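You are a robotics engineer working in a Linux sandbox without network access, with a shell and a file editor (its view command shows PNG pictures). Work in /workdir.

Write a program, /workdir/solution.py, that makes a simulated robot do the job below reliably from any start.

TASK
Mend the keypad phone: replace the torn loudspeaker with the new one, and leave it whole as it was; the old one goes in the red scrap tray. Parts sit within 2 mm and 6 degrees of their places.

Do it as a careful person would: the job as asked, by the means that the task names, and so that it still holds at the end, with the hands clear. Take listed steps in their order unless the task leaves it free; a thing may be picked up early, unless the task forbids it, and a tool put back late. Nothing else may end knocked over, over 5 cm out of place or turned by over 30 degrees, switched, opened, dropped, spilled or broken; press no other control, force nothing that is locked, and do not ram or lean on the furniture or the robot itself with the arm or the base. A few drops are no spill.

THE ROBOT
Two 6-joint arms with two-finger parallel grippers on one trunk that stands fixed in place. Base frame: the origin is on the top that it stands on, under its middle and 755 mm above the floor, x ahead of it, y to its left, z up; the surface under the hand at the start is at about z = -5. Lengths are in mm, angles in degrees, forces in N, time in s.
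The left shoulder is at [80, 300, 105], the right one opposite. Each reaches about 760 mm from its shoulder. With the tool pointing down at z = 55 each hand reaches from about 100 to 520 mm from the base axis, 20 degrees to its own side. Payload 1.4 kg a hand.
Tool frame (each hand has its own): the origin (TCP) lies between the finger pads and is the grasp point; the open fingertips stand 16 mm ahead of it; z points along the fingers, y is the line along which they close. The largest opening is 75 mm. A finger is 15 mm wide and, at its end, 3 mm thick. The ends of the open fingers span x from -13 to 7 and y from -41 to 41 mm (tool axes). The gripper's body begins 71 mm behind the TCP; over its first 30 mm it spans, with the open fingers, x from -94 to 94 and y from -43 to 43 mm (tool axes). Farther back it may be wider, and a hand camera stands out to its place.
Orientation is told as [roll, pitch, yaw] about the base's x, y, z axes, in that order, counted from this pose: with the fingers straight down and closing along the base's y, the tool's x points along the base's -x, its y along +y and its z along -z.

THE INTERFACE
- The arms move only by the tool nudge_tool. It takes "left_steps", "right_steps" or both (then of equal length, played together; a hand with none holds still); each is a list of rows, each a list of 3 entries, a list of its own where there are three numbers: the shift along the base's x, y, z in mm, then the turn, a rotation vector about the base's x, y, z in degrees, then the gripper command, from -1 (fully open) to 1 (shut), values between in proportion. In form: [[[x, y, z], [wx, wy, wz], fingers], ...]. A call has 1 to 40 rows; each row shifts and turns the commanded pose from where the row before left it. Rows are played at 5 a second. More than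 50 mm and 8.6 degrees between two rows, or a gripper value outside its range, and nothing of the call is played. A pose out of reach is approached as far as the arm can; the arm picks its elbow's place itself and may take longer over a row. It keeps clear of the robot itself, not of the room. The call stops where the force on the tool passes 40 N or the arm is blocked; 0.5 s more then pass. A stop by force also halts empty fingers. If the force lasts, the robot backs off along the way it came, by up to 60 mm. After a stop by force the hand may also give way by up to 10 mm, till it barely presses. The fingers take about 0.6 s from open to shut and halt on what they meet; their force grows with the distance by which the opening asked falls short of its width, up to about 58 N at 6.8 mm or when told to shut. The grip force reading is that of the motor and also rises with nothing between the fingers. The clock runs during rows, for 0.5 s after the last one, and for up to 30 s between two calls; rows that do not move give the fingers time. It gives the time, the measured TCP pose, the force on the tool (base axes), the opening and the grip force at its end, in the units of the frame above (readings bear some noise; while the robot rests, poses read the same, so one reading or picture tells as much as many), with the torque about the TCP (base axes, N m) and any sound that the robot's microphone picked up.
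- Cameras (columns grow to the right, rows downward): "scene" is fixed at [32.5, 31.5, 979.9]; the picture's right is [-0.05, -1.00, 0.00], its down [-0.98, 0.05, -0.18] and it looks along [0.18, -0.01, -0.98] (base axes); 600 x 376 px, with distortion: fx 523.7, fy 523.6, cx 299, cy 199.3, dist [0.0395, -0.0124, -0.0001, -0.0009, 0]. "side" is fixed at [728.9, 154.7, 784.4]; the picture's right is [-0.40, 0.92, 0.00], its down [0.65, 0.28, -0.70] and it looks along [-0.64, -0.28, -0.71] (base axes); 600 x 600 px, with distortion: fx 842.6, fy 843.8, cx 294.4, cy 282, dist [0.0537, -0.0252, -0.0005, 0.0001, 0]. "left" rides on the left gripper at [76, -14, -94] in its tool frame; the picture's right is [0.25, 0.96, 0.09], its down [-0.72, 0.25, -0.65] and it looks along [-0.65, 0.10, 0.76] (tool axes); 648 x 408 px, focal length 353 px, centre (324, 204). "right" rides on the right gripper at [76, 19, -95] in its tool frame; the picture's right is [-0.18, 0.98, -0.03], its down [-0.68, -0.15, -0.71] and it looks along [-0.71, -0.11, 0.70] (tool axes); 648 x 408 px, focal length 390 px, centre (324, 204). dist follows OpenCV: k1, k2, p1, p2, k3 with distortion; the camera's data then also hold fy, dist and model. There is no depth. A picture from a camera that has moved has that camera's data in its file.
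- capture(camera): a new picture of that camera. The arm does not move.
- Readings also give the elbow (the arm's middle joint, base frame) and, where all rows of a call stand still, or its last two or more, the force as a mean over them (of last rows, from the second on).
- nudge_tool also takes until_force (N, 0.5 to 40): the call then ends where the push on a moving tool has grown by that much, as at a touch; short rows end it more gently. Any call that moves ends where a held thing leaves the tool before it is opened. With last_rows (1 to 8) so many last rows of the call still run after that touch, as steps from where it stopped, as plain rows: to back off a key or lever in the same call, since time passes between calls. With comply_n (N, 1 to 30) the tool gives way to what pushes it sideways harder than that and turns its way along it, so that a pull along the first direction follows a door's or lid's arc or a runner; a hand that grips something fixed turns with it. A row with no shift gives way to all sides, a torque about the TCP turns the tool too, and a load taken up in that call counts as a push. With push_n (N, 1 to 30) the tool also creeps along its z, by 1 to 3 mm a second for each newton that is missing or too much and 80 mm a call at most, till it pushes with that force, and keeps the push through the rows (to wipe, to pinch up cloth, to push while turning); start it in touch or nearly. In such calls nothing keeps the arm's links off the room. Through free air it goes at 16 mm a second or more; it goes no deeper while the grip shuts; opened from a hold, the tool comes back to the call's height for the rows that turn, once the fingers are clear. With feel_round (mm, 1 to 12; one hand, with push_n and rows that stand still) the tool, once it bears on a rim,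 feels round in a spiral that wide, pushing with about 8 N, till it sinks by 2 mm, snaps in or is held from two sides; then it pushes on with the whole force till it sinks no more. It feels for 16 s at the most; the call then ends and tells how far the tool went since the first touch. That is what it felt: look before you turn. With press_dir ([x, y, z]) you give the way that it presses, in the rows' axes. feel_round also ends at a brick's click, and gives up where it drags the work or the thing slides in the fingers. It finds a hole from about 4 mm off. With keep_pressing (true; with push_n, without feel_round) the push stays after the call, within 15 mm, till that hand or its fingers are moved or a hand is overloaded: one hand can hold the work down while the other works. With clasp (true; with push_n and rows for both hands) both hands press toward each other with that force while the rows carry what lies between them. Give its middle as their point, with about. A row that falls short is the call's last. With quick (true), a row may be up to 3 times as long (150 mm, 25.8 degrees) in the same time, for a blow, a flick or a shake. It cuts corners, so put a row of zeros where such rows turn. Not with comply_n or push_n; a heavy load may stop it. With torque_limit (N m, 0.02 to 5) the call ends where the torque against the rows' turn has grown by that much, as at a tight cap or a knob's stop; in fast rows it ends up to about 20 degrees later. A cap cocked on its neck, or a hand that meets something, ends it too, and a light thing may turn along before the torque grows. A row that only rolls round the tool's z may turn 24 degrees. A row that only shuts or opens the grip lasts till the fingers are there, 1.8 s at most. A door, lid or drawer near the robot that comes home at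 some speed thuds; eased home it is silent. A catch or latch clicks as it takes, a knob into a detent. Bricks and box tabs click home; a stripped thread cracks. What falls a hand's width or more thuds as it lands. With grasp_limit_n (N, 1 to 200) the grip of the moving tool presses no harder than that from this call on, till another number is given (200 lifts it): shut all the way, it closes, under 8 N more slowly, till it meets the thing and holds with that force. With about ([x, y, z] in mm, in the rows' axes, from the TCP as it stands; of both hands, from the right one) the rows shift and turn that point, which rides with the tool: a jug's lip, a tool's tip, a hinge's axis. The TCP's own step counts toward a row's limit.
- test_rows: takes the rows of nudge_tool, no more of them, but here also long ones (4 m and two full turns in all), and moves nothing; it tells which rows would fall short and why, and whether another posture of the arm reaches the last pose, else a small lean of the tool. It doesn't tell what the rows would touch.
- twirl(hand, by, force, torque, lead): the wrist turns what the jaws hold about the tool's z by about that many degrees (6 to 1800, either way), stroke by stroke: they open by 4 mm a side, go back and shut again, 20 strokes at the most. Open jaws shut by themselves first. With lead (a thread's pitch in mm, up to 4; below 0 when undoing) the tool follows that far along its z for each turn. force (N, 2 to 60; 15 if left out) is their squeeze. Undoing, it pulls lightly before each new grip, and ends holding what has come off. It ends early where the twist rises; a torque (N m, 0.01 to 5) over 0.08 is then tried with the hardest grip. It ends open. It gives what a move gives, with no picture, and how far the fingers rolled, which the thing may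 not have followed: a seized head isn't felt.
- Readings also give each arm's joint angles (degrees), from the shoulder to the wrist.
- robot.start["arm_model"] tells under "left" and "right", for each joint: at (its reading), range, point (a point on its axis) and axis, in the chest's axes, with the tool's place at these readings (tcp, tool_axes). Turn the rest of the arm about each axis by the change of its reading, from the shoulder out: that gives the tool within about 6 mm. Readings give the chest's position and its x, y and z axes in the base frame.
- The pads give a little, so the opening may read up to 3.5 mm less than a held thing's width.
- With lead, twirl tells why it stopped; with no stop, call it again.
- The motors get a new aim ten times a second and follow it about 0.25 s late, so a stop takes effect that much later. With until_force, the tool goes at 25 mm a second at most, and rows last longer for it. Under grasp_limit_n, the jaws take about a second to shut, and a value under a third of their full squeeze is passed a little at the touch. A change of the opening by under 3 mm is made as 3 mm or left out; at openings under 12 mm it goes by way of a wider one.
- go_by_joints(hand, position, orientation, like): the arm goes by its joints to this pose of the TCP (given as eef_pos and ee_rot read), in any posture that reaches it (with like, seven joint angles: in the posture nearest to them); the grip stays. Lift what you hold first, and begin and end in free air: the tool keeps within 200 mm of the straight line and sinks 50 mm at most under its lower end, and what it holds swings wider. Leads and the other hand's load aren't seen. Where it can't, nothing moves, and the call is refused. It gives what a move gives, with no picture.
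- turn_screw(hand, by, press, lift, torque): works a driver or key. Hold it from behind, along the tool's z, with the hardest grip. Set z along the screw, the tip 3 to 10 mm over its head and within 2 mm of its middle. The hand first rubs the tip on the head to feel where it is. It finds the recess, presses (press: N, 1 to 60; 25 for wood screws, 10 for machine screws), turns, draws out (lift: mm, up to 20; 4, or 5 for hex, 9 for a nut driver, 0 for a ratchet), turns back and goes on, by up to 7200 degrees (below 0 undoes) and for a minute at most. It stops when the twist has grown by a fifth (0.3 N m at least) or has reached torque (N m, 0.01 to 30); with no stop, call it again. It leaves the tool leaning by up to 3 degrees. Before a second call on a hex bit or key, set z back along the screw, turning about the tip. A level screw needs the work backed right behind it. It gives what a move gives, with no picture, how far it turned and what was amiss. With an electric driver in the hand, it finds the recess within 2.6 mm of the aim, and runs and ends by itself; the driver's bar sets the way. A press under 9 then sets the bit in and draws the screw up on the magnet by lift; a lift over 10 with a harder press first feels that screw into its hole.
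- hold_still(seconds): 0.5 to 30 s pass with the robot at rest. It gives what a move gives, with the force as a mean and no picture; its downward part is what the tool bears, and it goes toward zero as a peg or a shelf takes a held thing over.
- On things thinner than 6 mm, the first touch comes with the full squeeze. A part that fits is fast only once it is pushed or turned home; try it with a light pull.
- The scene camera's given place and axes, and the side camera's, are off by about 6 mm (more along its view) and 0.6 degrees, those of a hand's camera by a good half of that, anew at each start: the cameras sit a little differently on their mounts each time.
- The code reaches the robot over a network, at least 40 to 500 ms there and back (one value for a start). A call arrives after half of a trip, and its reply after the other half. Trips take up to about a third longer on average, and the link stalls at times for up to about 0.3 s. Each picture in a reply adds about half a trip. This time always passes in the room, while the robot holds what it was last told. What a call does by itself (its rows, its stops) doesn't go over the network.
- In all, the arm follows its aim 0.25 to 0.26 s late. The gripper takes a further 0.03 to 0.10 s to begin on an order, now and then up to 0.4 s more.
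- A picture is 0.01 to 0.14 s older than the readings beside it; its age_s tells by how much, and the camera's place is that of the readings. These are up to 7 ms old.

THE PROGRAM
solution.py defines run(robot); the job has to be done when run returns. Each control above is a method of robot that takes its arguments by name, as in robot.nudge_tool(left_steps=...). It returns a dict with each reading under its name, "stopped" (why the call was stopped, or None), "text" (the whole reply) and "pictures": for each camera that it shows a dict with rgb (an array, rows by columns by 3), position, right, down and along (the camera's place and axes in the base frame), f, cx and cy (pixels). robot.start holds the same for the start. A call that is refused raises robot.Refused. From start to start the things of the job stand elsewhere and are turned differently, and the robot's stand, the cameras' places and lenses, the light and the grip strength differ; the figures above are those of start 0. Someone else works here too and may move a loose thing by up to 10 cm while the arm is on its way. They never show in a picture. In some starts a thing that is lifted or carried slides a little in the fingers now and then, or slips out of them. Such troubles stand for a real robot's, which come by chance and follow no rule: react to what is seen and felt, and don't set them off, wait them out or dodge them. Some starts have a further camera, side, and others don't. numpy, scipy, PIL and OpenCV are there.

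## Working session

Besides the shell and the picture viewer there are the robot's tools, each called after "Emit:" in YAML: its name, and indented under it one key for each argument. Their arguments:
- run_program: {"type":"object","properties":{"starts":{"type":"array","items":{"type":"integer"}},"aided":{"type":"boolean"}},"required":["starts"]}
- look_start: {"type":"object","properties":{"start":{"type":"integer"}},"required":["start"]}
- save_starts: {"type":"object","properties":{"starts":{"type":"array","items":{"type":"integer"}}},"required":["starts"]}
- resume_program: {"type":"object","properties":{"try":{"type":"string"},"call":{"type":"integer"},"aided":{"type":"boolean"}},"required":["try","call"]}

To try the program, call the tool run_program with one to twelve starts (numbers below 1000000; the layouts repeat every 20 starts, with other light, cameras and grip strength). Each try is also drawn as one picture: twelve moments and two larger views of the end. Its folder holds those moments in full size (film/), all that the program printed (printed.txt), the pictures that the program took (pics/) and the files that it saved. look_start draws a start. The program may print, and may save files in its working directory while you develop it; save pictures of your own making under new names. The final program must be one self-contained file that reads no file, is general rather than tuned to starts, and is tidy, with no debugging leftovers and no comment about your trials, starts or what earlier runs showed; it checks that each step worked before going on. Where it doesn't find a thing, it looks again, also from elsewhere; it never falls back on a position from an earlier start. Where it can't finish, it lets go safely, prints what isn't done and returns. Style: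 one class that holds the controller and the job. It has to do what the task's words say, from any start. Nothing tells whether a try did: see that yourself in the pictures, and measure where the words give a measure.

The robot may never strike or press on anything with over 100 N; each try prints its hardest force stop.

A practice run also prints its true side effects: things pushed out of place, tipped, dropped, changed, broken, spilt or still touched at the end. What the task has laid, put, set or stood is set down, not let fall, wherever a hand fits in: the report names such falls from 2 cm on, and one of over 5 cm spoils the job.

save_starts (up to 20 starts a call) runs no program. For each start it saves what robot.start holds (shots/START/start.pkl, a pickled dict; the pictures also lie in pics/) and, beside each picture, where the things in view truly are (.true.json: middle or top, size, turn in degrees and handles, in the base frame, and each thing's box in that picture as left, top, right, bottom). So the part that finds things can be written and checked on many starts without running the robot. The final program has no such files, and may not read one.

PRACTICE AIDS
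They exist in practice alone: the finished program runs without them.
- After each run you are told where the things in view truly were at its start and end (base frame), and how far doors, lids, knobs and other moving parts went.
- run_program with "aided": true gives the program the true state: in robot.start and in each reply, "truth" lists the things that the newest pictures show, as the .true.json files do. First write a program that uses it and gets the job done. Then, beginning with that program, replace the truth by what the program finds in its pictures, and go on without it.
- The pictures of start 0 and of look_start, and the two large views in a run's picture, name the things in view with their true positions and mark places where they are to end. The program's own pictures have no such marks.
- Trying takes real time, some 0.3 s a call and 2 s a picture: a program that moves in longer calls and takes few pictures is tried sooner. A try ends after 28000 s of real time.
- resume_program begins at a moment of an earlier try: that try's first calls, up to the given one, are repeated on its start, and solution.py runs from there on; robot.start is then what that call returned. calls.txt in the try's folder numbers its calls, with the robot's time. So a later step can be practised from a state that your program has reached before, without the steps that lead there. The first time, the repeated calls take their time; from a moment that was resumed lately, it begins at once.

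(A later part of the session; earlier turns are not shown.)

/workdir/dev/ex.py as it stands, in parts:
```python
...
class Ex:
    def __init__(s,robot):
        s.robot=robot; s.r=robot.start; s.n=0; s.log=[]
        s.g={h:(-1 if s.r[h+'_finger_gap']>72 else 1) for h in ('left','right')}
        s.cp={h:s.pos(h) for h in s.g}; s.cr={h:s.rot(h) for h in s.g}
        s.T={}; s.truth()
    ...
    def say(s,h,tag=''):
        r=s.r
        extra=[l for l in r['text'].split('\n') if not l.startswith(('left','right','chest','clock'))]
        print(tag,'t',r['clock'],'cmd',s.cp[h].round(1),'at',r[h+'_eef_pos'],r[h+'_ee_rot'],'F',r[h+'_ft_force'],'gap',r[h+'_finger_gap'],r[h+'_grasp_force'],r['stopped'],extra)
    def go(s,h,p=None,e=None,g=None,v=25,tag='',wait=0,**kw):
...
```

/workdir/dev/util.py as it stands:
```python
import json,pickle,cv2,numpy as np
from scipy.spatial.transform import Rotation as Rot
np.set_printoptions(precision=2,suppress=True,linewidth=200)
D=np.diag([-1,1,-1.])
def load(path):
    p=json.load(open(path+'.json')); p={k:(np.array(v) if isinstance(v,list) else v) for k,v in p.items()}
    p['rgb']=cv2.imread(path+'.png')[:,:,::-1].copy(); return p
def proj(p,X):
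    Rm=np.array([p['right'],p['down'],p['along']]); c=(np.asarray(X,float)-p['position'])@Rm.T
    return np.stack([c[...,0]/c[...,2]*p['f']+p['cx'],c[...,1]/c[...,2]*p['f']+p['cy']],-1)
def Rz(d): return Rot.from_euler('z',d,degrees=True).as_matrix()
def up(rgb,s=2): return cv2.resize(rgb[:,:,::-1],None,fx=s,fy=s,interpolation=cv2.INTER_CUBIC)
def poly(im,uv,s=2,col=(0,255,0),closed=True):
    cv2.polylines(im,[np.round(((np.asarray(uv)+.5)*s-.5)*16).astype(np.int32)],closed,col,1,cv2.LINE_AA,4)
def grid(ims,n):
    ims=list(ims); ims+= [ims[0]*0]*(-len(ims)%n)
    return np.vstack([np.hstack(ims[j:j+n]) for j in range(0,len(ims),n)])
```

View /workdir/view/a.png

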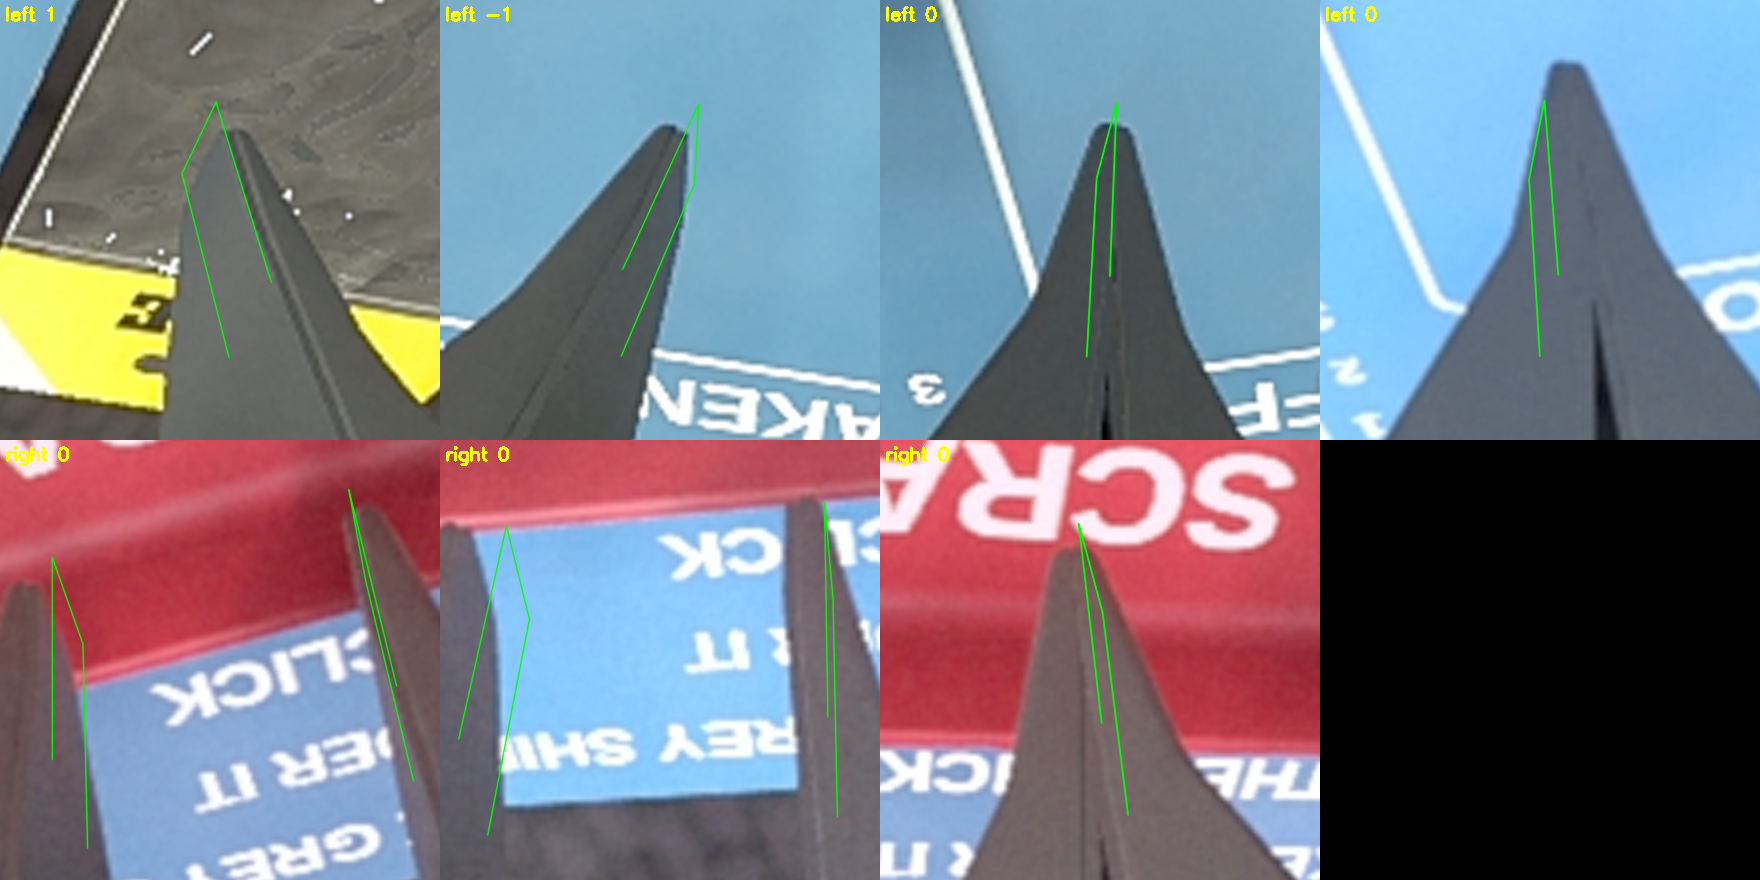

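```bash
cd /workdir/dev; cat > core.py <<'EOF'
import cv2
import numpy as np
from scipy.ndimage import gaussian_filter1d
from scipy.spatial.transform import Rotation

def pose(position=(0, 0, 0), turn=(0, 0, 0)):
    """A 4 x 4 pose from a position and a rotation vector in degrees."""
    matrix = np.eye(4)
    matrix[:3, :3] = Rotation.from_rotvec(turn, degrees=True).as_matrix()
    matrix[:3, 3] = position
    return matrix

def turn_of(matrix):
    return Rotation.from_matrix(matrix[:3, :3]).as_rotvec(degrees=True)

def carry(matrix, points):
    return np.asarray(points, float) @ matrix[:3, :3].T + matrix[:3, 3]

def scaled(matrix, factor):
    matrix = matrix.copy()
    matrix[:3, 3] *= factor
    return matrix
inv = np.linalg.inv

GREY, RED, BLUE, GREEN, ORANGE, VIVID = (.33, .34, .33, 0), (.8, .2, 0, 0), (-.5, 0, 1, 0), (-.7, 1, 0, 0), (.6, 0, -.4, 0), (.1, .1, .1, .8)
POINT, ALONG, ACROSS, WIDTH, COLOUR = slice(0, 3), slice(3, 6), slice(6, 9), 9, slice(10, 14)

def stack(points, along, across, colour, width):
    marks = np.zeros((len(points), 14))
    marks[:, POINT], marks[:, ALONG], marks[:, ACROSS], marks[:, WIDTH], marks[:, COLOUR] = points, along, across, width, colour
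    return marks

def line(a, b, count, colour, width=0, across=None):
    a, b = np.array(a, float), np.array(b, float)
    along = (b - a) / np.linalg.norm(b - a)
    points = a + np.outer((np.arange(count) + .5) / count, b - a)
    return stack(points, along, np.cross((0, 0, 1), along) if across is None else across, colour, width)

def frame(x0, x1, y0, y1, z, corner, counts, colour, width=0):
    c = corner
    return np.vstack([line((x0 + c, y0, z), (x1 - c, y0, z), counts[0], colour, width), line((x1, y0 + c, z), (x1, y1 - c, z), counts[1], colour, width),
                      line((x1 - c, y1, z), (x0 + c, y1, z), counts[0], colour, width), line((x0, y1 - c, z), (x0, y0 + c, z), counts[1], colour, width)])

def ring(centre, radius, count, colour, width=0):
    a = np.arange(count) * 2 * np.pi / count
    out = np.c_[np.cos(a), np.sin(a), 0 * a]
    return stack(centre + radius * out, np.cross((0, 0, 1), out), -out, colour, width)

def prepare(picture):
    rgb = picture['rgb'].astype(np.float32)
    camera = np.eye(4)
    camera[:3, :3] = Rotation.from_matrix(np.c_[picture['right'], picture['down'], picture['along']]).as_matrix()
    camera[:3, 3] = picture['position']
    return dict(picture, layers=np.dstack([rgb, np.ptp(rgb, axis=2)]), given=camera)

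def project(view, points):
    xy = points[..., :2] / np.maximum(points[..., 2:], 1)
    if 'dist' in view:
        r2 = np.minimum((xy ** 2).sum(-1, keepdims=True), 1.5)
        xy = xy * (1 + view['dist'][0] * r2 + view['dist'][1] * r2 ** 2)
    return xy * (view['f'], view.get('fy', view['f'])) + (view['cx'], view['cy'])

def sample(image, pixels):
    return cv2.remap(image, pixels.astype(np.float32), None, cv2.INTER_LINEAR, borderMode=cv2.BORDER_REPLICATE)

def measure(view, seen, marks, reach, hidden=None):
    """Search across each mark for its edge or stripe. Gives the marks' indices, pixels, normals and weights."""
    points = carry(seen, marks[:, POINT])
    pixel = project(view, points)
    rows, columns = view['rgb'].shape[:2]
    index = np.flatnonzero((points[:, 2] > 20) & (pixel > 3).all(1) & (pixel < (columns - 4, rows - 4)).all(1))
    if hidden is not None:
        index = index[hidden[pixel[index, 1].astype(int), pixel[index, 0].astype(int)] <= marks[index, 2]]
    if not len(index):
        return index, np.zeros((0, 2)), np.zeros((0, 2)), np.zeros(0)
    marks, points, pixel = marks[index], points[index], pixel[index]
    along = project(view, points + marks[:, ALONG] @ seen[:3, :3].T) - pixel
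    along /= np.linalg.norm(along, axis=1, keepdims=True)
    normal = along[:, ::-1] * (1, -1)
    zoom = ((project(view, points + marks[:, ACROSS] @ seen[:3, :3].T) - pixel) * normal).sum(1)
    normal *= np.where(zoom < 0, -1, 1)[:, None]
    stripe = marks[:, WIDTH] > 0
    half = np.where(stripe, np.clip(np.round(marks[:, WIDTH] * abs(zoom)), 2, 12), 0).astype(int)[:, None]
    span = int(2 * reach) + 1
    offsets = np.arange(-span - 18, span + 19) / 2
    grid = pixel[:, None] + offsets[None, :, None] * normal[:, None]
    profile = sum(sample(view['layers'], grid + k * along[:, None]) for k in (-1, 0, 1)) / 3
    slope = 2 * gaussian_filter1d((profile * marks[:, None, COLOUR]).sum(2), 1.6, axis=1, order=1)
    steps = np.arange(18, 2 * span + 19)[None]
    rise = np.take_along_axis(slope, steps - half, 1)
    fall = np.take_along_axis(slope, steps + half, 1) * np.where(stripe, -1, 1)[:, None]
    response, strength = rise + fall, np.minimum(rise, fall)[:, 1:-1]
    left, middle, right = response[:, :-2], response[:, 1:-1], response[:, 2:]
    strength = np.where((middle > left) & (middle >= right), strength, 0)
    distance = offsets[19:-19]
    best = (np.arange(len(index)), np.argmax(strength * np.exp(-.5 * (distance / reach) ** 2), axis=1))
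    shift = distance[best[1]] + (.25 * (right - left) / np.maximum(2 * middle - left - right, 1e-6))[best].clip(-.5, .5)
    return index, pixel + shift[:, None] * normal, normal, np.clip((strength[best] - 3) / 9, 0, 1)

def misfit(view, seen, points, pixel, normal, pivot):
    """Distances of the points from where they were found, and their derivatives by a shift and a turn about the pivot."""
    points = carry(seen, points)
    gradient = np.c_[normal, -(normal * points[:, :2]).sum(1) / points[:, 2]] * (view['f'] / points[:, 2:])
    return ((project(view, points) - pixel) * normal).sum(1), np.c_[gradient, np.radians(np.cross(points - pivot, gradient))]

def fit(view, guess, marks, pivot, doubt, reaches, hidden=None):
    """The pose of the marks as the camera sees them."""
    seen = guess
    prior = np.diag(np.repeat(doubt, 3) ** -2.)
    for reach in reaches:
        index, pixel, normal, quality = measure(view, seen, marks, reach, hidden)
        for spread in np.geomspace(reach, max(.6, reach / 8), 6):
            centre = carry(seen, pivot)
            error, jacobian = misfit(view, seen, marks[index, POINT], pixel, normal, centre)
            weight = quality / (1 + (error / spread) ** 2) ** 2 / spread ** 2
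            drift = np.r_[centre - carry(guess, pivot), turn_of(seen @ inv(guess))]
            information = (jacobian.T * weight) @ jacobian + prior
            step = -np.linalg.solve(information, jacobian.T @ (weight * error) + prior @ drift)
            seen = pose(centre + step[:3], step[3:]) @ pose(-centre) @ seen
    hits = (abs(error) < 1) & (quality > 0)
    return dict(seen=seen, hits=int(hits.sum()), share=hits.sum() / max(len(index), 1), doubt=np.sqrt(np.diag(inv(information))),
                index=index, pixel=pixel, normal=normal, quality=quality, error=error)

def swing(view, guess, marks, limit, hidden=None):
    """Turns of the camera that lay the marks best over the picture, the best first."""
    scores = []
    for tilt in np.arange(-limit, limit + .1, 2.5):
        for pan in np.arange(-limit, limit + .1, 2.5):
            seen = pose(turn=(tilt, pan, 0)) @ guess
            r = fit(view, seen, marks[::3], (0, 0, 0), (15, 5), (14, 6), hidden)
            scores.append(r)
    return max(scores, key=lambda r: r['hits'])['seen']
EOF
cat > model.py <<'EOF'
from core import *
neg=lambda c: tuple(-np.array(c))
P0=dict(m1=167,my=210,a0=-68,a1=126,a2=60,a3=194,b0=-74,b1=-19,b2=-194,b3=-75,
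  cz=36.5,cx=62,cy=27,cb=22,w0=37.5,w1=54.5,wy=9.5,g0=13.5,gp=3.4,gy=12,
  xf=5,xb=-5,t0=1.6,xk=7,tk=5.5,zk=-8,xe=8,te=15,xr=-15,tr=0)
def mat(p):
    return np.vstack([frame(p['a0'],p['a1'],p['a2'],p['a3'],0,7,(60,40),RED,1.6),frame(p['b0'],p['b1'],p['b2'],p['b3'],0,7,(16,36),RED,1.6),
      frame(-83,p['m1'],-p['my'],p['my'],0,12,(40,90),BLUE)[:170]])
def cover(p,eye):
    z=p['cz']
    o=frame(-p['cx'],p['cx'],-p['cy'],p['cy'],z,9,(26,12),ORANGE)
    o[((eye-o[:,POINT])*o[:,ACROSS]).sum(1)<0,2]=p['cb']
    return np.vstack([o,frame(p['w0'],p['w1'],-p['wy'],p['wy'],z,4,(5,5),neg(RED))]+[line((p['g0']+k*p['gp'],-10,z),(p['g0']+k*p['gp'],10,z),6,neg(RED),1.4) for k in range(6)])
def fingers(p,gap,eye):
    o=[]
    for k in (1,-1):
        f=lambda x,t,z:(x,k*(gap/2+t),z)
        A,A2,K,E,B,F=f(p['xf'],0,16),f(p['xf'],p['t0'],16),f(p['xk'],p['tk'],p['zk']),f(p['xe'],p['te'],-24),f(p['xb'],0,16),f(p['xr'],p['tr'],-4)
        o+=[line(A2,K,14,VIVID,across=(0,k,0))[1:-1],line(K,E,10,VIVID,across=(0,k,0))[1:],line(A,A2,8,VIVID,across=(0,0,1))[2:6]]
        if gap/2-k*eye[1]>6: o+=[line(A,B,8,VIVID,across=(0,-k,0))[1:-1],line(B,F,14,VIVID,across=(0,-k,0))[1:]]
    return np.vstack(o)
EOF
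cat >> util.py <<'EOF'
def drawfit(im,view,r,marks,s):
    import core
    pr=core.project(view,core.carry(r['seen'],marks[r['index'],:3]))
    for u,e,q in zip(pr,r['error'],r['quality']):
        cv2.circle(im,(int((u[0]+.5)*s*16-8),int((u[1]+.5)*s*16-8)),int(16*max(1,s/2.5)),(0,255,0) if abs(e)<1 and q>0 else (0,0,255) if q>0 else (255,0,255),-1,cv2.LINE_AA,4)
def toolpose(s,h):
    T=np.eye(4); T[:3,:3]=Rot.from_euler('xyz',s[h+'_ee_rot'],degrees=True).as_matrix()@D; T[:3,3]=s[h+'_eef_pos']; return T
EOF
cat > calfing.py <<'EOF'
from util import *; from model import *
import glob
from scipy.optimize import least_squares
G={}
for d in sorted(glob.glob('../runs/010*'))+['../runs/003_start0','../runs/007_start0']:
  for c,r,s in pickle.load(open(d+'/log.pkl','rb')):
    if c in('left','right') and (s[c+'_grasp_force']<2 or s[c+'_finger_gap']<1):
      v=prepare(r['pictures'][c]); G.setdefault((d.split('start')[1],c),[]).append((v,s[c+'_finger_gap'],inv(v['given'])@toolpose(s,c)))
p=dict(P0); keys='xf xb t0 xk tk zk xe te xr tr'.split(); K=list(G)
S0={k:G[k][0][2] for k in K}; X={k:np.zeros(6) for k in K}
seen=lambda k,x: pose(x[:3],x[3:])@S0[k]
for reach,free in ((18,0),(12,0),(8,1),(5,1),(3,1),(2,1),(2,1)):
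  M={k:[measure(v,seen(k,X[k]),fingers(p,g,inv(S0[k])[:3,3]),reach) for v,g,_ in G[k]] for k in K}
  def res(x):
    q=dict(p); 
    if free: q.update(zip(keys,x))
    o=[(x[:len(keys)]-[P0[k] for k in keys])/10]
    for i,k in enumerate(K):
      y=x[len(keys)+6*i:][:6]; o.append(y/np.repeat([2.5,.3],3)*.3); T=seen(k,y); cache={}
      for (v,g,_),(ix,px,n,w) in zip(G[k],M[k]):
        if g not in cache: cache[g]=project(v,carry(T,fingers(q,g,inv(S0[k])[:3,3])[:,:3]))
        o.append(((cache[g][ix]-px)*n).sum(1)*w)
    return np.concatenate(o)
  r=least_squares(res,np.r_[[p[k] for k in keys],np.concatenate([X[k] for k in K])],loss='cauchy',f_scale=reach/4,max_nfev=8)
  if free: p.update(zip(keys,r.x))
  X={k:r.x[len(keys)+6*i:][:6] for i,k in enumerate(K)}
  print(reach,np.median(abs(r.fun[r.fun!=0])),{k:round(float(p[k]),2) for k in keys},flush=True)
for k in K: print(k,inv(seen(k,X[k]))[:3,3]-inv(S0[k])[:3,3],X[k][3:])
EOF
time python3 calfing.py
```

```text
18 2.425110543282974 {'xf': 5.0, 'xb': -5.0, 't0': 1.6, 'xk': 7.0, 'tk': 5.5, 'zk': -8.0, 'xe': 8.0, 'te': 15.0, 'xr': -15.0, 'tr': 0.0}
12 1.7963602718511513 {'xf': 5.0, 'xb': -5.0, 't0': 1.6, 'xk': 7.0, 'tk': 5.5, 'zk': -8.0, 'xe': 8.0, 'te': 15.0, 'xr': -15.0, 'tr': 0.0}
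8 0.512947524158926 {'xf': 5.45, 'xb': -5.6, 't0': 2.59, 'xk': 8.69, 'tk': 5.99, 'zk': -9.51, 'xe': 7.8, 'te': 13.35, 'xr': -16.77, 'tr': -0.69}
5 0.22828393498704933 {'xf': 5.3, 'xb': -5.77, 't0': 2.75, 'xk': 7.64, 'tk': 6.26, 'zk': -12.96, 'xe': 8.25, 'te': 10.39, 'xr': -22.28, 'tr': -0.08}
3 0.1906917789762516 {'xf': 5.46, 'xb': -5.8, 't0': 2.82, 'xk': 7.71, 'tk': 6.38, 'zk': -13.49, 'xe': 8.04, 'te': 10.44, 'xr': -22.92, 'tr': 0.14}
2 0.17279304319856564 {'xf': 5.57, 'xb': -5.66, 't0': 2.87, 'xk': 7.75, 'tk': 6.42, 'zk': -13.65, 'xe': 8.13, 'te': 10.38, 'xr': -22.77, 'tr': 0.13}
2 0.1719391235016014 {'xf': 5.59, 'xb': -5.64, 't0': 2.87, 'xk': 7.76, 'tk': 6.43, 'zk': -13.66, 'xe': 8.15, 'te': 10.37, 'xr': -22.75, 'tr': 0.13}
('12', 'right') [ 2.49 -1.35 -1.89] [-0.29 -0.75  0.3 ]
('12', 'left') [-1.98  1.31  2.33] [0.06 0.52 0.06]
('15', 'right') [ 0.86  0.99 -0.9 ] [-0.02 -0.85 -0.2 ]
('15', 'left') [-1.1   0.47 -1.94] [0.58 0.97 0.14]
('17', 'right') [1.61 2.91 0.51] [ 0.18 -0.94  0.1 ]
('17', 'left') [0.42 3.52 0.51] [-0.45  0.37  0.12]
('2', 'right') [0.03 1.04 2.69] [ 0.4  -0.89 -0.05]
('2', 'left') [ 1.56  3.62 -3.17] [-0.21  0.09  0.18]
('3', 'right') [-3.1  -0.56  1.77] [ 0.44 -0.33 -0.14]
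('3', 'left') [-1.38  2.37 -0.42] [0.05 1.11 0.31]
('6', 'right') [ 0.23 -0.38  2.62] [-0.4  -0.44  0.14]
('6', 'left') [0.45 0.92 2.79] [-0.39  0.32 -0.12]
('0', 'left') [ 4.18  0.19 -2.21] [-0.33  0.86  0.05]
('0', 'right') [-2.01 -0.76 -1.21] [-0.   -1.02 -0.09]
real	0m38.340s
user	0m45.093s
sys	0m0.689s
```

```bash
cd /workdir && ls && wc -l dev/*.py && cat dev/core.py
```

```text
dev
pics
runs
shots
solution.py
start0
view
   28 dev/calfing.py
  132 dev/core.py
   16 dev/crop.py
   31 dev/ex.py
   17 dev/kin.py
   21 dev/model.py
   14 dev/mont.py
   24 dev/util.py
  283 total
import cv2
import numpy as np
from scipy.ndimage import gaussian_filter1d
from scipy.spatial.transform import Rotation

def pose(position=(0, 0, 0), turn=(0, 0, 0)):
    """A 4 x 4 pose from a position and a rotation vector in degrees."""
    matrix = np.eye(4)
    matrix[:3, :3] = Rotation.from_rotvec(turn, degrees=True).as_matrix()
    matrix[:3, 3] = position
    return matrix

def turn_of(matrix):
    return Rotation.from_matrix(matrix[:3, :3]).as_rotvec(degrees=True)

def carry(matrix, points):
    return np.asarray(points, float) @ matrix[:3, :3].T + matrix[:3, 3]

def scaled(matrix, factor):
    matrix = matrix.copy()
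    matrix[:3, 3] *= factor
    return matrix
inv = np.linalg.inv

GREY, RED, BLUE, GREEN, ORANGE, VIVID = (.33, .34, .33, 0), (.8, .2, 0, 0), (-.5, 0, 1, 0), (-.7, 1, 0, 0), (.6, 0, -.4, 0), (.1, .1, .1, .8)
POINT, ALONG, ACROSS, WIDTH, COLOUR = slice(0, 3), slice(3, 6), slice(6, 9), 9, slice(10, 14)

def stack(points, along, across, colour, width):
    marks = np.zeros((len(points), 14))
    marks[:, POINT], marks[:, ALONG], marks[:, ACROSS], marks[:, WIDTH], marks[:, COLOUR] = points, along, across, width, colour
    return marks

def line(a, b, count, colour, width=0, across=None):
    a, b = np.array(a, float), np.array(b, float)
    along = (b - a) / np.linalg.norm(b - a)
    points = a + np.outer((np.arange(count) + .5) / count, b - a)
    return stack(points, along, np.cross((0, 0, 1), along) if across is None else across, colour, width)

def frame(x0, x1, y0, y1, z, corner, counts, colour, width=0):
    c = corner
    return np.vstack([line((x0 + c, y0, z), (x1 - c, y0, z), counts[0], colour, width), line((x1, y0 + c, z), (x1, y1 - c, z), counts[1], colour, width),
                      line((x1 - c, y1, z), (x0 + c, y1, z), counts[0], colour, width), line((x0, y1 - c, z), (x0, y0 + c, z), counts[1], colour, width)])

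def ring(centre, radius, count, colour, width=0):
    a = np.arange(count) * 2 * np.pi / count
    out = np.c_[np.cos(a), np.sin(a), 0 * a]
    return stack(centre + radius * out, np.cross((0, 0, 1), out), -out, colour, width)

def prepare(picture):
    rgb = picture['rgb'].astype(np.float32)
    camera = np.eye(4)
    camera[:3, :3] = Rotation.from_matrix(np.c_[picture['right'], picture['down'], picture['along']]).as_matrix()
    camera[:3, 3] = picture['position']
    return dict(picture, layers=np.dstack([rgb, np.ptp(rgb, axis=2)]), given=camera)

def project(view, points):
    xy = points[..., :2] / np.maximum(points[..., 2:], 1)
    if 'dist' in view:
        r2 = np.minimum((xy ** 2).sum(-1, keepdims=True), 1.5)
        xy = xy * (1 + view['dist'][0] * r2 + view['dist'][1] * r2 ** 2)
    return xy * (view['f'], view.get('fy', view['f'])) + (view['cx'], view['cy'])

def sample(image, pixels):
    return cv2.remap(image, pixels.astype(np.float32), None, cv2.INTER_LINEAR, borderMode=cv2.BORDER_REPLICATE)

def measure(view, seen, marks, reach, hidden=None):
    """Search across each mark for its edge or stripe. Gives the marks' indices, pixels, normals and weights."""
    points = carry(seen, marks[:, POINT])
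    pixel = project(view, points)
    rows, columns = view['rgb'].shape[:2]
    index = np.flatnonzero((points[:, 2] > 20) & (pixel > 3).all(1) & (pixel < (columns - 4, rows - 4)).all(1))
    if hidden is not None:
        index = index[hidden[pixel[index, 1].astype(int), pixel[index, 0].astype(int)] <= marks[index, 2]]
    if not len(index):
        return index, np.zeros((0, 2)), np.zeros((0, 2)), np.zeros(0)
    marks, points, pixel = marks[index], points[index], pixel[index]
    along = project(view, points + marks[:, ALONG] @ seen[:3, :3].T) - pixel
    along /= np.linalg.norm(along, axis=1, keepdims=True)
    normal = along[:, ::-1] * (1, -1)
    zoom = ((project(view, points + marks[:, ACROSS] @ seen[:3, :3].T) - pixel) * normal).sum(1)
    normal *= np.where(zoom < 0, -1, 1)[:, None]
    stripe = marks[:, WIDTH] > 0
    half = np.where(stripe, np.clip(np.round(marks[:, WIDTH] * abs(zoom)), 2, 12), 0).astype(int)[:, None]
    span = int(2 * reach) + 1
    offsets = np.arange(-span - 18, span + 19) / 2
    grid = pixel[:, None] + offsets[None, :, None] * normal[:, None]
    profile = sum(sample(view['layers'], grid + k * along[:, None]) for k in (-1, 0, 1)) / 3
    slope = 2 * gaussian_filter1d((profile * marks[:, None, COLOUR]).sum(2), 1.6, axis=1, order=1)
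    steps = np.arange(18, 2 * span + 19)[None]
    rise = np.take_along_axis(slope, steps - half, 1)
    fall = np.take_along_axis(slope, steps + half, 1) * np.where(stripe, -1, 1)[:, None]
    response, strength = rise + fall, np.minimum(rise, fall)[:, 1:-1]
    left, middle, right = response[:, :-2], response[:, 1:-1], response[:, 2:]
    strength = np.where((middle > left) & (middle >= right), strength, 0)
    distance = offsets[19:-19]
    best = (np.arange(len(index)), np.argmax(strength * np.exp(-.5 * (distance / reach) ** 2), axis=1))
    shift = distance[best[1]] + (.25 * (right - left) / np.maximum(2 * middle - left - right, 1e-6))[best].clip(-.5, .5)
    return index, pixel + shift[:, None] * normal, normal, np.clip((strength[best] - 3) / 9, 0, 1)

def misfit(view, seen, points, pixel, normal, pivot):
    """Distances of the points from where they were found, and their derivatives by a shift and a turn about the pivot."""
    points = carry(seen, points)
    gradient = np.c_[normal, -(normal * points[:, :2]).sum(1) / points[:, 2]] * (view['f'] / points[:, 2:])
    return ((project(view, points) - pixel) * normal).sum(1), np.c_[gradient, np.radians(np.cross(points - pivot, gradient))]

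def fit(view, guess, marks, pivot, doubt, reaches, hidden=None):
    """The pose of the marks as the camera sees them."""
    seen = guess
    prior = np.diag(np.repeat(doubt, 3) ** -2.)
    for reach in reaches:
        index, pixel, normal, quality = measure(view, seen, marks, reach, hidden)
        for spread in np.geomspace(reach, max(.6, reach / 8), 6):
            centre = carry(seen, pivot)
            error, jacobian = misfit(view, seen, marks[index, POINT], pixel, normal, centre)
            weight = quality / (1 + (error / spread) ** 2) ** 2 / spread ** 2
            drift = np.r_[centre - carry(guess, pivot), turn_of(seen @ inv(guess))]
            information = (jacobian.T * weight) @ jacobian + prior
            step = -np.linalg.solve(information, jacobian.T @ (weight * error) + prior @ drift)
            seen = pose(centre + step[:3], step[3:]) @ pose(-centre) @ seen
    hits = (abs(error) < 1) & (quality > 0)
    return dict(seen=seen, hits=int(hits.sum()), share=hits.sum() / max(len(index), 1), doubt=np.sqrt(np.diag(inv(information))),
                index=index, pixel=pixel, normal=normal, quality=quality, error=error)

def swing(view, guess, marks, limit, hidden=None):
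    """Turns of the camera that lay the marks best over the picture, the best first."""
    scores = []
    for tilt in np.arange(-limit, limit + .1, 2.5):
        for pan in np.arange(-limit, limit + .1, 2.5):
            seen = pose(turn=(tilt, pan, 0)) @ guess
            r = fit(view, seen, marks[::3], (0, 0, 0), (15, 5), (14, 6), hidden)
            scores.append(r)
    return max(scores, key=lambda r: r['hits'])['seen']
```

```bash
cd /workdir && cat dev/model.py dev/util.py dev/ex.py dev/calfing.py solution.py
```

```text
from core import *
neg=lambda c: tuple(-np.array(c))
P0=dict(m1=167,my=210,a0=-68,a1=126,a2=60,a3=194,b0=-74,b1=-19,b2=-194,b3=-75,
  cz=36.5,cx=62,cy=27,cb=22,w0=37.5,w1=54.5,wy=9.5,g0=13.5,gp=3.4,gy=12,
  xf=5,xb=-5,t0=1.6,xk=7,tk=5.5,zk=-8,xe=8,te=15,xr=-15,tr=0)
def mat(p):
    return np.vstack([frame(p['a0'],p['a1'],p['a2'],p['a3'],0,7,(60,40),RED,1.6),frame(p['b0'],p['b1'],p['b2'],p['b3'],0,7,(16,36),RED,1.6),
      frame(-83,p['m1'],-p['my'],p['my'],0,12,(40,90),BLUE)[:170]])
def cover(p,eye):
    z=p['cz']
    o=frame(-p['cx'],p['cx'],-p['cy'],p['cy'],z,9,(26,12),ORANGE)
    o[((eye-o[:,POINT])*o[:,ACROSS]).sum(1)<0,2]=p['cb']
    return np.vstack([o,frame(p['w0'],p['w1'],-p['wy'],p['wy'],z,4,(5,5),neg(RED))]+[line((p['g0']+k*p['gp'],-10,z),(p['g0']+k*p['gp'],10,z),6,neg(RED),1.4) for k in range(6)])
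def fingers(p,gap,eye):
    o=[]
    for k in (1,-1):
        f=lambda x,t,z:(x,k*(gap/2+t),z)
        A,A2,K,E,B,F=f(p['xf'],0,16),f(p['xf'],p['t0'],16),f(p['xk'],p['tk'],p['zk']),f(p['xe'],p['te'],-24),f(p['xb'],0,16),f(p['xr'],p['tr'],-4)
        o+=[line(A2,K,14,VIVID,across=(0,k,0))[1:-1],line(K,E,10,VIVID,across=(0,k,0))[1:],line(A,A2,8,VIVID,across=(0,0,1))[2:6]]
        if gap/2-k*eye[1]>6: o+=[line(A,B,8,VIVID,across=(0,-k,0))[1:-1],line(B,F,14,VIVID,across=(0,-k,0))[1:]]
    return np.vstack(o)
import json,pickle,cv2,numpy as np
from scipy.spatial.transform import Rotation as Rot
np.set_printoptions(precision=2,suppress=True,linewidth=200)
D=np.diag([-1,1,-1.])
def load(path):
    p=json.load(open(path+'.json')); p={k:(np.array(v) if isinstance(v,list) else v) for k,v in p.items()}
    p['rgb']=cv2.imread(path+'.png')[:,:,::-1].copy(); return p
def proj(p,X):
    Rm=np.array([p['right'],p['down'],p['along']]); c=(np.asarray(X,float)-p['position'])@Rm.T
    return np.stack([c[...,0]/c[...,2]*p['f']+p['cx'],c[...,1]/c[...,2]*p['f']+p['cy']],-1)
def Rz(d): return Rot.from_euler('z',d,degrees=True).as_matrix()
def up(rgb,s=2): return cv2.resize(rgb[:,:,::-1],None,fx=s,fy=s,interpolation=cv2.INTER_CUBIC)
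def poly(im,uv,s=2,col=(0,255,0),closed=True):
    cv2.polylines(im,[np.round(((np.asarray(uv)+.5)*s-.5)*16).astype(np.int32)],closed,col,1,cv2.LINE_AA,4)
def grid(ims,n):
    ims=list(ims); ims+= [ims[0]*0]*(-len(ims)%n)
    return np.vstack([np.hstack(ims[j:j+n]) for j in range(0,len(ims),n)])
def drawfit(im,view,r,marks,s):
    import core
    pr=core.project(view,core.carry(r['seen'],marks[r['index'],:3]))
    for u,e,q in zip(pr,r['error'],r['quality']):
        cv2.circle(im,(int((u[0]+.5)*s*16-8),int((u[1]+.5)*s*16-8)),int(16*max(1,s/2.5)),(0,255,0) if abs(e)<1 and q>0 else (0,0,255) if q>0 else (255,0,255),-1,cv2.LINE_AA,4)
def toolpose(s,h):
    T=np.eye(4); T[:3,:3]=Rot.from_euler('xyz',s[h+'_ee_rot'],degrees=True).as_matrix()@D; T[:3,3]=s[h+'_eef_pos']; return T
from util import *
class Ex:
    def __init__(s,robot):
        s.robot=robot; s.r=robot.start; s.n=0; s.log=[]
        s.g={h:(-1 if s.r[h+'_finger_gap']>72 else 1) for h in ('left','right')}
        s.cp={h:s.pos(h) for h in s.g}; s.cr={h:s.rot(h) for h in s.g}
        s.T={}; s.truth()
    def truth(s,r=None):
        for t in (r or s.r).get('truth',[]): s.T[t['name']]=t
    def pos(s,h): return np.array(s.r[h+'_eef_pos'])
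    def rot(s,h): return Rot.from_euler('xyz',s.r[h+'_ee_rot'],degrees=True)
    def say(s,h,tag=''):
        r=s.r
        extra=[l for l in r['text'].split('\n') if not l.startswith(('left','right','chest','clock'))]
        print(tag,'t',r['clock'],'cmd',s.cp[h].round(1),'at',r[h+'_eef_pos'],r[h+'_ee_rot'],'F',r[h+'_ft_force'],'gap',r[h+'_finger_gap'],r[h+'_grasp_force'],r['stopped'],extra)
    def go(s,h,p=None,e=None,g=None,v=25,tag='',wait=0,**kw):
        if g is not None: s.g[h]=g
        p=s.cp[h] if p is None else np.array(p,float)
        R=s.cr[h] if e is None else Rot.from_euler('xyz',e,degrees=True)
        w=(R*s.cr[h].inv()).as_rotvec(degrees=True); d=p-s.cp[h]
        n=int(min(40-wait,max(1,np.ceil(np.linalg.norm(d)/v),np.ceil(np.linalg.norm(w)/5))))
        rows=[[list(d/n),list(w/n),s.g[h]]]*n+[[[0,0,0],[0,0,0],s.g[h]]]*wait
        s.r=s.robot.nudge_tool(**{h+'_steps':rows},**kw); s.cp[h]=p; s.cr[h]=R; s.truth(); s.say(h,tag)
    def by(s,h,d,**kw): s.go(h,s.cp[h]+d,**kw)
    def look(s,*cams):
        for c in cams:
            r=s.robot.capture(camera=c); s.truth(r)
            s.log.append((c,r,s.r)); pickle.dump(s.log,open('log.pkl','wb'))
    def show(s,*names):
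        for n,t in s.T.items():
            if any(k in n for k in names): print('   ',t)
from util import *; from model import *
import glob
from scipy.optimize import least_squares
G={}
for d in sorted(glob.glob('../runs/010*'))+['../runs/003_start0','../runs/007_start0']:
  for c,r,s in pickle.load(open(d+'/log.pkl','rb')):
    if c in('left','right') and (s[c+'_grasp_force']<2 or s[c+'_finger_gap']<1):
      v=prepare(r['pictures'][c]); G.setdefault((d.split('start')[1],c),[]).append((v,s[c+'_finger_gap'],inv(v['given'])@toolpose(s,c)))
p=dict(P0); keys='xf xb t0 xk tk zk xe te xr tr'.split(); K=list(G)
S0={k:G[k][0][2] for k in K}; X={k:np.zeros(6) for k in K}
seen=lambda k,x: pose(x[:3],x[3:])@S0[k]
for reach,free in ((18,0),(12,0),(8,1),(5,1),(3,1),(2,1),(2,1)):
  M={k:[measure(v,seen(k,X[k]),fingers(p,g,inv(S0[k])[:3,3]),reach) for v,g,_ in G[k]] for k in K}
  def res(x):
    q=dict(p); 
    if free: q.update(zip(keys,x))
    o=[(x[:len(keys)]-[P0[k] for k in keys])/10]
    for i,k in enumerate(K):
      y=x[len(keys)+6*i:][:6]; o.append(y/np.repeat([2.5,.3],3)*.3); T=seen(k,y); cache={}
      for (v,g,_),(ix,px,n,w) in zip(G[k],M[k]):
        if g not in cache: cache[g]=project(v,carry(T,fingers(q,g,inv(S0[k])[:3,3])[:,:3]))
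        o.append(((cache[g][ix]-px)*n).sum(1)*w)
    return np.concatenate(o)
  r=least_squares(res,np.r_[[p[k] for k in keys],np.concatenate([X[k] for k in K])],loss='cauchy',f_scale=reach/4,max_nfev=8)
  if free: p.update(zip(keys,r.x))
  X={k:r.x[len(keys)+6*i:][:6] for i,k in enumerate(K)}
  print(reach,np.median(abs(r.fun[r.fun!=0])),{k:round(float(p[k]),2) for k in keys},flush=True)
for k in K: print(k,inv(seen(k,X[k]))[:3,3]-inv(S0[k])[:3,3],X[k][3:])
import sys; sys.path.insert(0,'/workdir/dev')
from ex import *
def run(robot):
    sys.stdout=open('out.txt','w',buffering=1)
    e=Ex(robot)
    c=np.array(e.T['back cover']['centre']); yaw=e.T['back cover']['yaw']+90
    for h,sg in (('right',-1),('left',1)):
        home=e.pos(h)
        e.go(h,c+[-45,0,130],[0,15,yaw]); e.look(h)
        e.go(h,c+[-40,50+sg*50,70],[0,0,yaw]); e.look(h)
        e.go(h,c+[-25,0,50],[0,0,yaw]); e.look(h)
        e.go(h,c+[0,0,45],g=.3,wait=3); e.look(h)
        e.go(h,c+[-15,0,45],[0,0,yaw-sg*25],g=1,wait=3); e.look(h)
        if h=='right': e.go(h,home+[-100,0,20],[0,0,0])
```

```bash
cd /workdir && ls runs runs/010_start2 runs/010_start2/pics shots/0 shots/0/pics; cat dev/mont.py dev/kin.py; for r in 003 004 005 006 007 008 009; do echo $r; ls runs/${r}_*/pics | grep png | tr '\n' ' '; done
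```

```text
runs:
002_start0
003_start0
004_start0
005_start0
006_start0
007_start0
008_start0
009_start1
010_start12
010_start15
010_start17
010_start2
010_start3
010_start6

runs/010_start2:
calls.txt
film
film.png
log.pkl
out.txt
pics
printed.txt
solution.py

runs/010_start2/pics:
000_left.json
000_left.png
000_right.json
000_right.png
000_scene.json
000_scene.png
000_side.json
000_side.png
002_right.json
002_right.png
004_right.json
004_right.png
007_right.json
007_right.png
009_right.json
009_right.png
012_right.json
012_right.png
016_left.json
016_left.png
018_left.json
018_left.png
020_left.json
020_left.png
023_left.json
023_left.png
025_left.json
025_left.png

shots/0:
pics
start.pkl

shots/0/pics:
000_left.json
000_left.png
000_left.true.json
000_right.json
000_right.png
000_right.true.json
000_scene.json
000_scene.png
000_scene.true.json
000_side.json
000_side.png
000_side.true.json
import sys,glob,os
from util import *
def main(run,names,s=1.0,n=3,out='a'):
    d=sorted(glob.glob(f'/workdir/runs/{run}*'))[0]
    fs=[]
    for k in names.split(','): fs+=sorted(glob.glob(f'{d}/pics/*{k}*.png'))
    o=[]
    for f in fs:
        im=cv2.imread(f); h,w=im.shape[:2]; k=min(648/w,408/h)*s
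        im=cv2.resize(im,None,fx=k,fy=k,interpolation=cv2.INTER_CUBIC); c=np.zeros((int(408*s)+1,int(648*s)+1,3),np.uint8); c[:im.shape[0],:im.shape[1]]=im
        cv2.putText(c,os.path.basename(f)[:-4],(5,c.shape[0]-8),0,.6,(0,255,255),2); o.append(c)
    cv2.imwrite(f'/workdir/view/{out}.png',grid(o,n))
a=sys.argv
main(a[1],a[2],float(a[3]) if len(a)>3 else 1,int(a[4]) if len(a)>4 else 3,a[5] if len(a)>5 else 'a')
from util import *
J=[0,1,3,4,5,6]
class Kin:
    def __init__(s,m,chest):
        s.at=np.array(m['at'])[J]; s.P=np.array(m['point'])[J]+chest; A=np.array(m['axis'])[J]; s.A=A/np.linalg.norm(A,axis=1)[:,None]
        s.tcp=np.array(m['tcp'])+chest; s.R=Rot.from_matrix(np.array(m['tool_axes']).T@D).as_matrix()
    def fk(s,q):
        R=np.eye(3); t=np.zeros(3); ax=[];pt=[]
        for a,p,d in zip(s.A,s.P,np.radians(q-s.at)):
            ax.append(R@a); pt.append(R@p+t); r=Rot.from_rotvec(a*d).as_matrix(); t=R@(p-r@p)+t; R=R@r
        x=R@s.tcp+t; ax=np.array(ax)
        return x,R@s.R,np.vstack([np.cross(ax,x-np.array(pt)).T*np.pi/180,ax.T])
    def ik(s,p,R,q):
        q=np.array(q,float)
        for i in range(6):
            x,r,Jm=s.fk(q); q=q+np.linalg.solve(Jm,np.r_[p-x,Rot.from_matrix(R@r.T).as_rotvec(degrees=True)])
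        return q
003
000_left.png 000_right.png 000_scene.png 000_side.png 002_left.png 005_left.png 007_left.png 008_side.png 010_left.png 011_side.png 022_left.png 023_side.png 026_left.png 028_left.png 029_side.png 030_scene.png 032_right.png 034_right.png 037_right.png 004
000_left.png 000_right.png 000_scene.png 000_side.png 002_right.png 005_right.png 007_right.png 011_right.png 013_right.png 016_left.png 017_right.png 027_right.png 005
000_left.png 000_right.png 000_scene.png 000_side.png 006_right.png 009_right.png 011_left.png 012_right.png 023_right.png 006
024_right.png 026_left.png 029_scene.png 032_right.png 035_right.png 037_right.png 041_right.png 043_right.png 045_right.png 007
047_right.png 051_right.png 053_right.png 069_right.png 074_right.png 076_right.png 086_right.png 088_right.png 091_right.png 095_right.png 097_right.png 100_right.png 102_right.png 106_right.png 008
107_right.png 110_right.png 113_right.png 115_right.png 117_right.png 119_right.png 122_right.png 124_right.png 127_right.png 130_right.png 132_right.png 140_right.png 144_right.png 147_right.png 150_right.png 153_right.png 155_right.png 009
000_left.png 000_right.png 000_scene.png 000_side.png 
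```

View /workdir/start0/pics/000_scene.png

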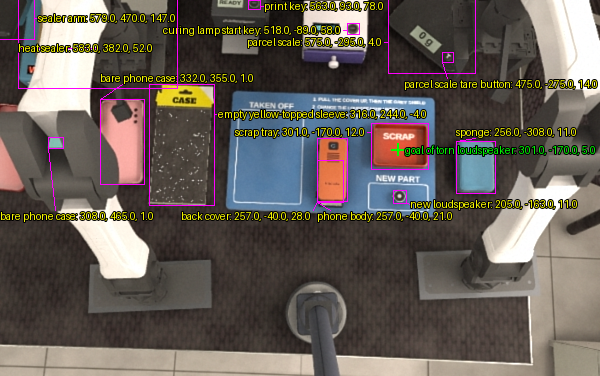

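```bash
cd /workdir && python3 dev/mont.py 007 right 0.75 4 a && python3 dev/mont.py 008 right 0.75 4 b; python3 dev/mont.py 006 right,left 0.75 4 c
```

```text
(no output)
```

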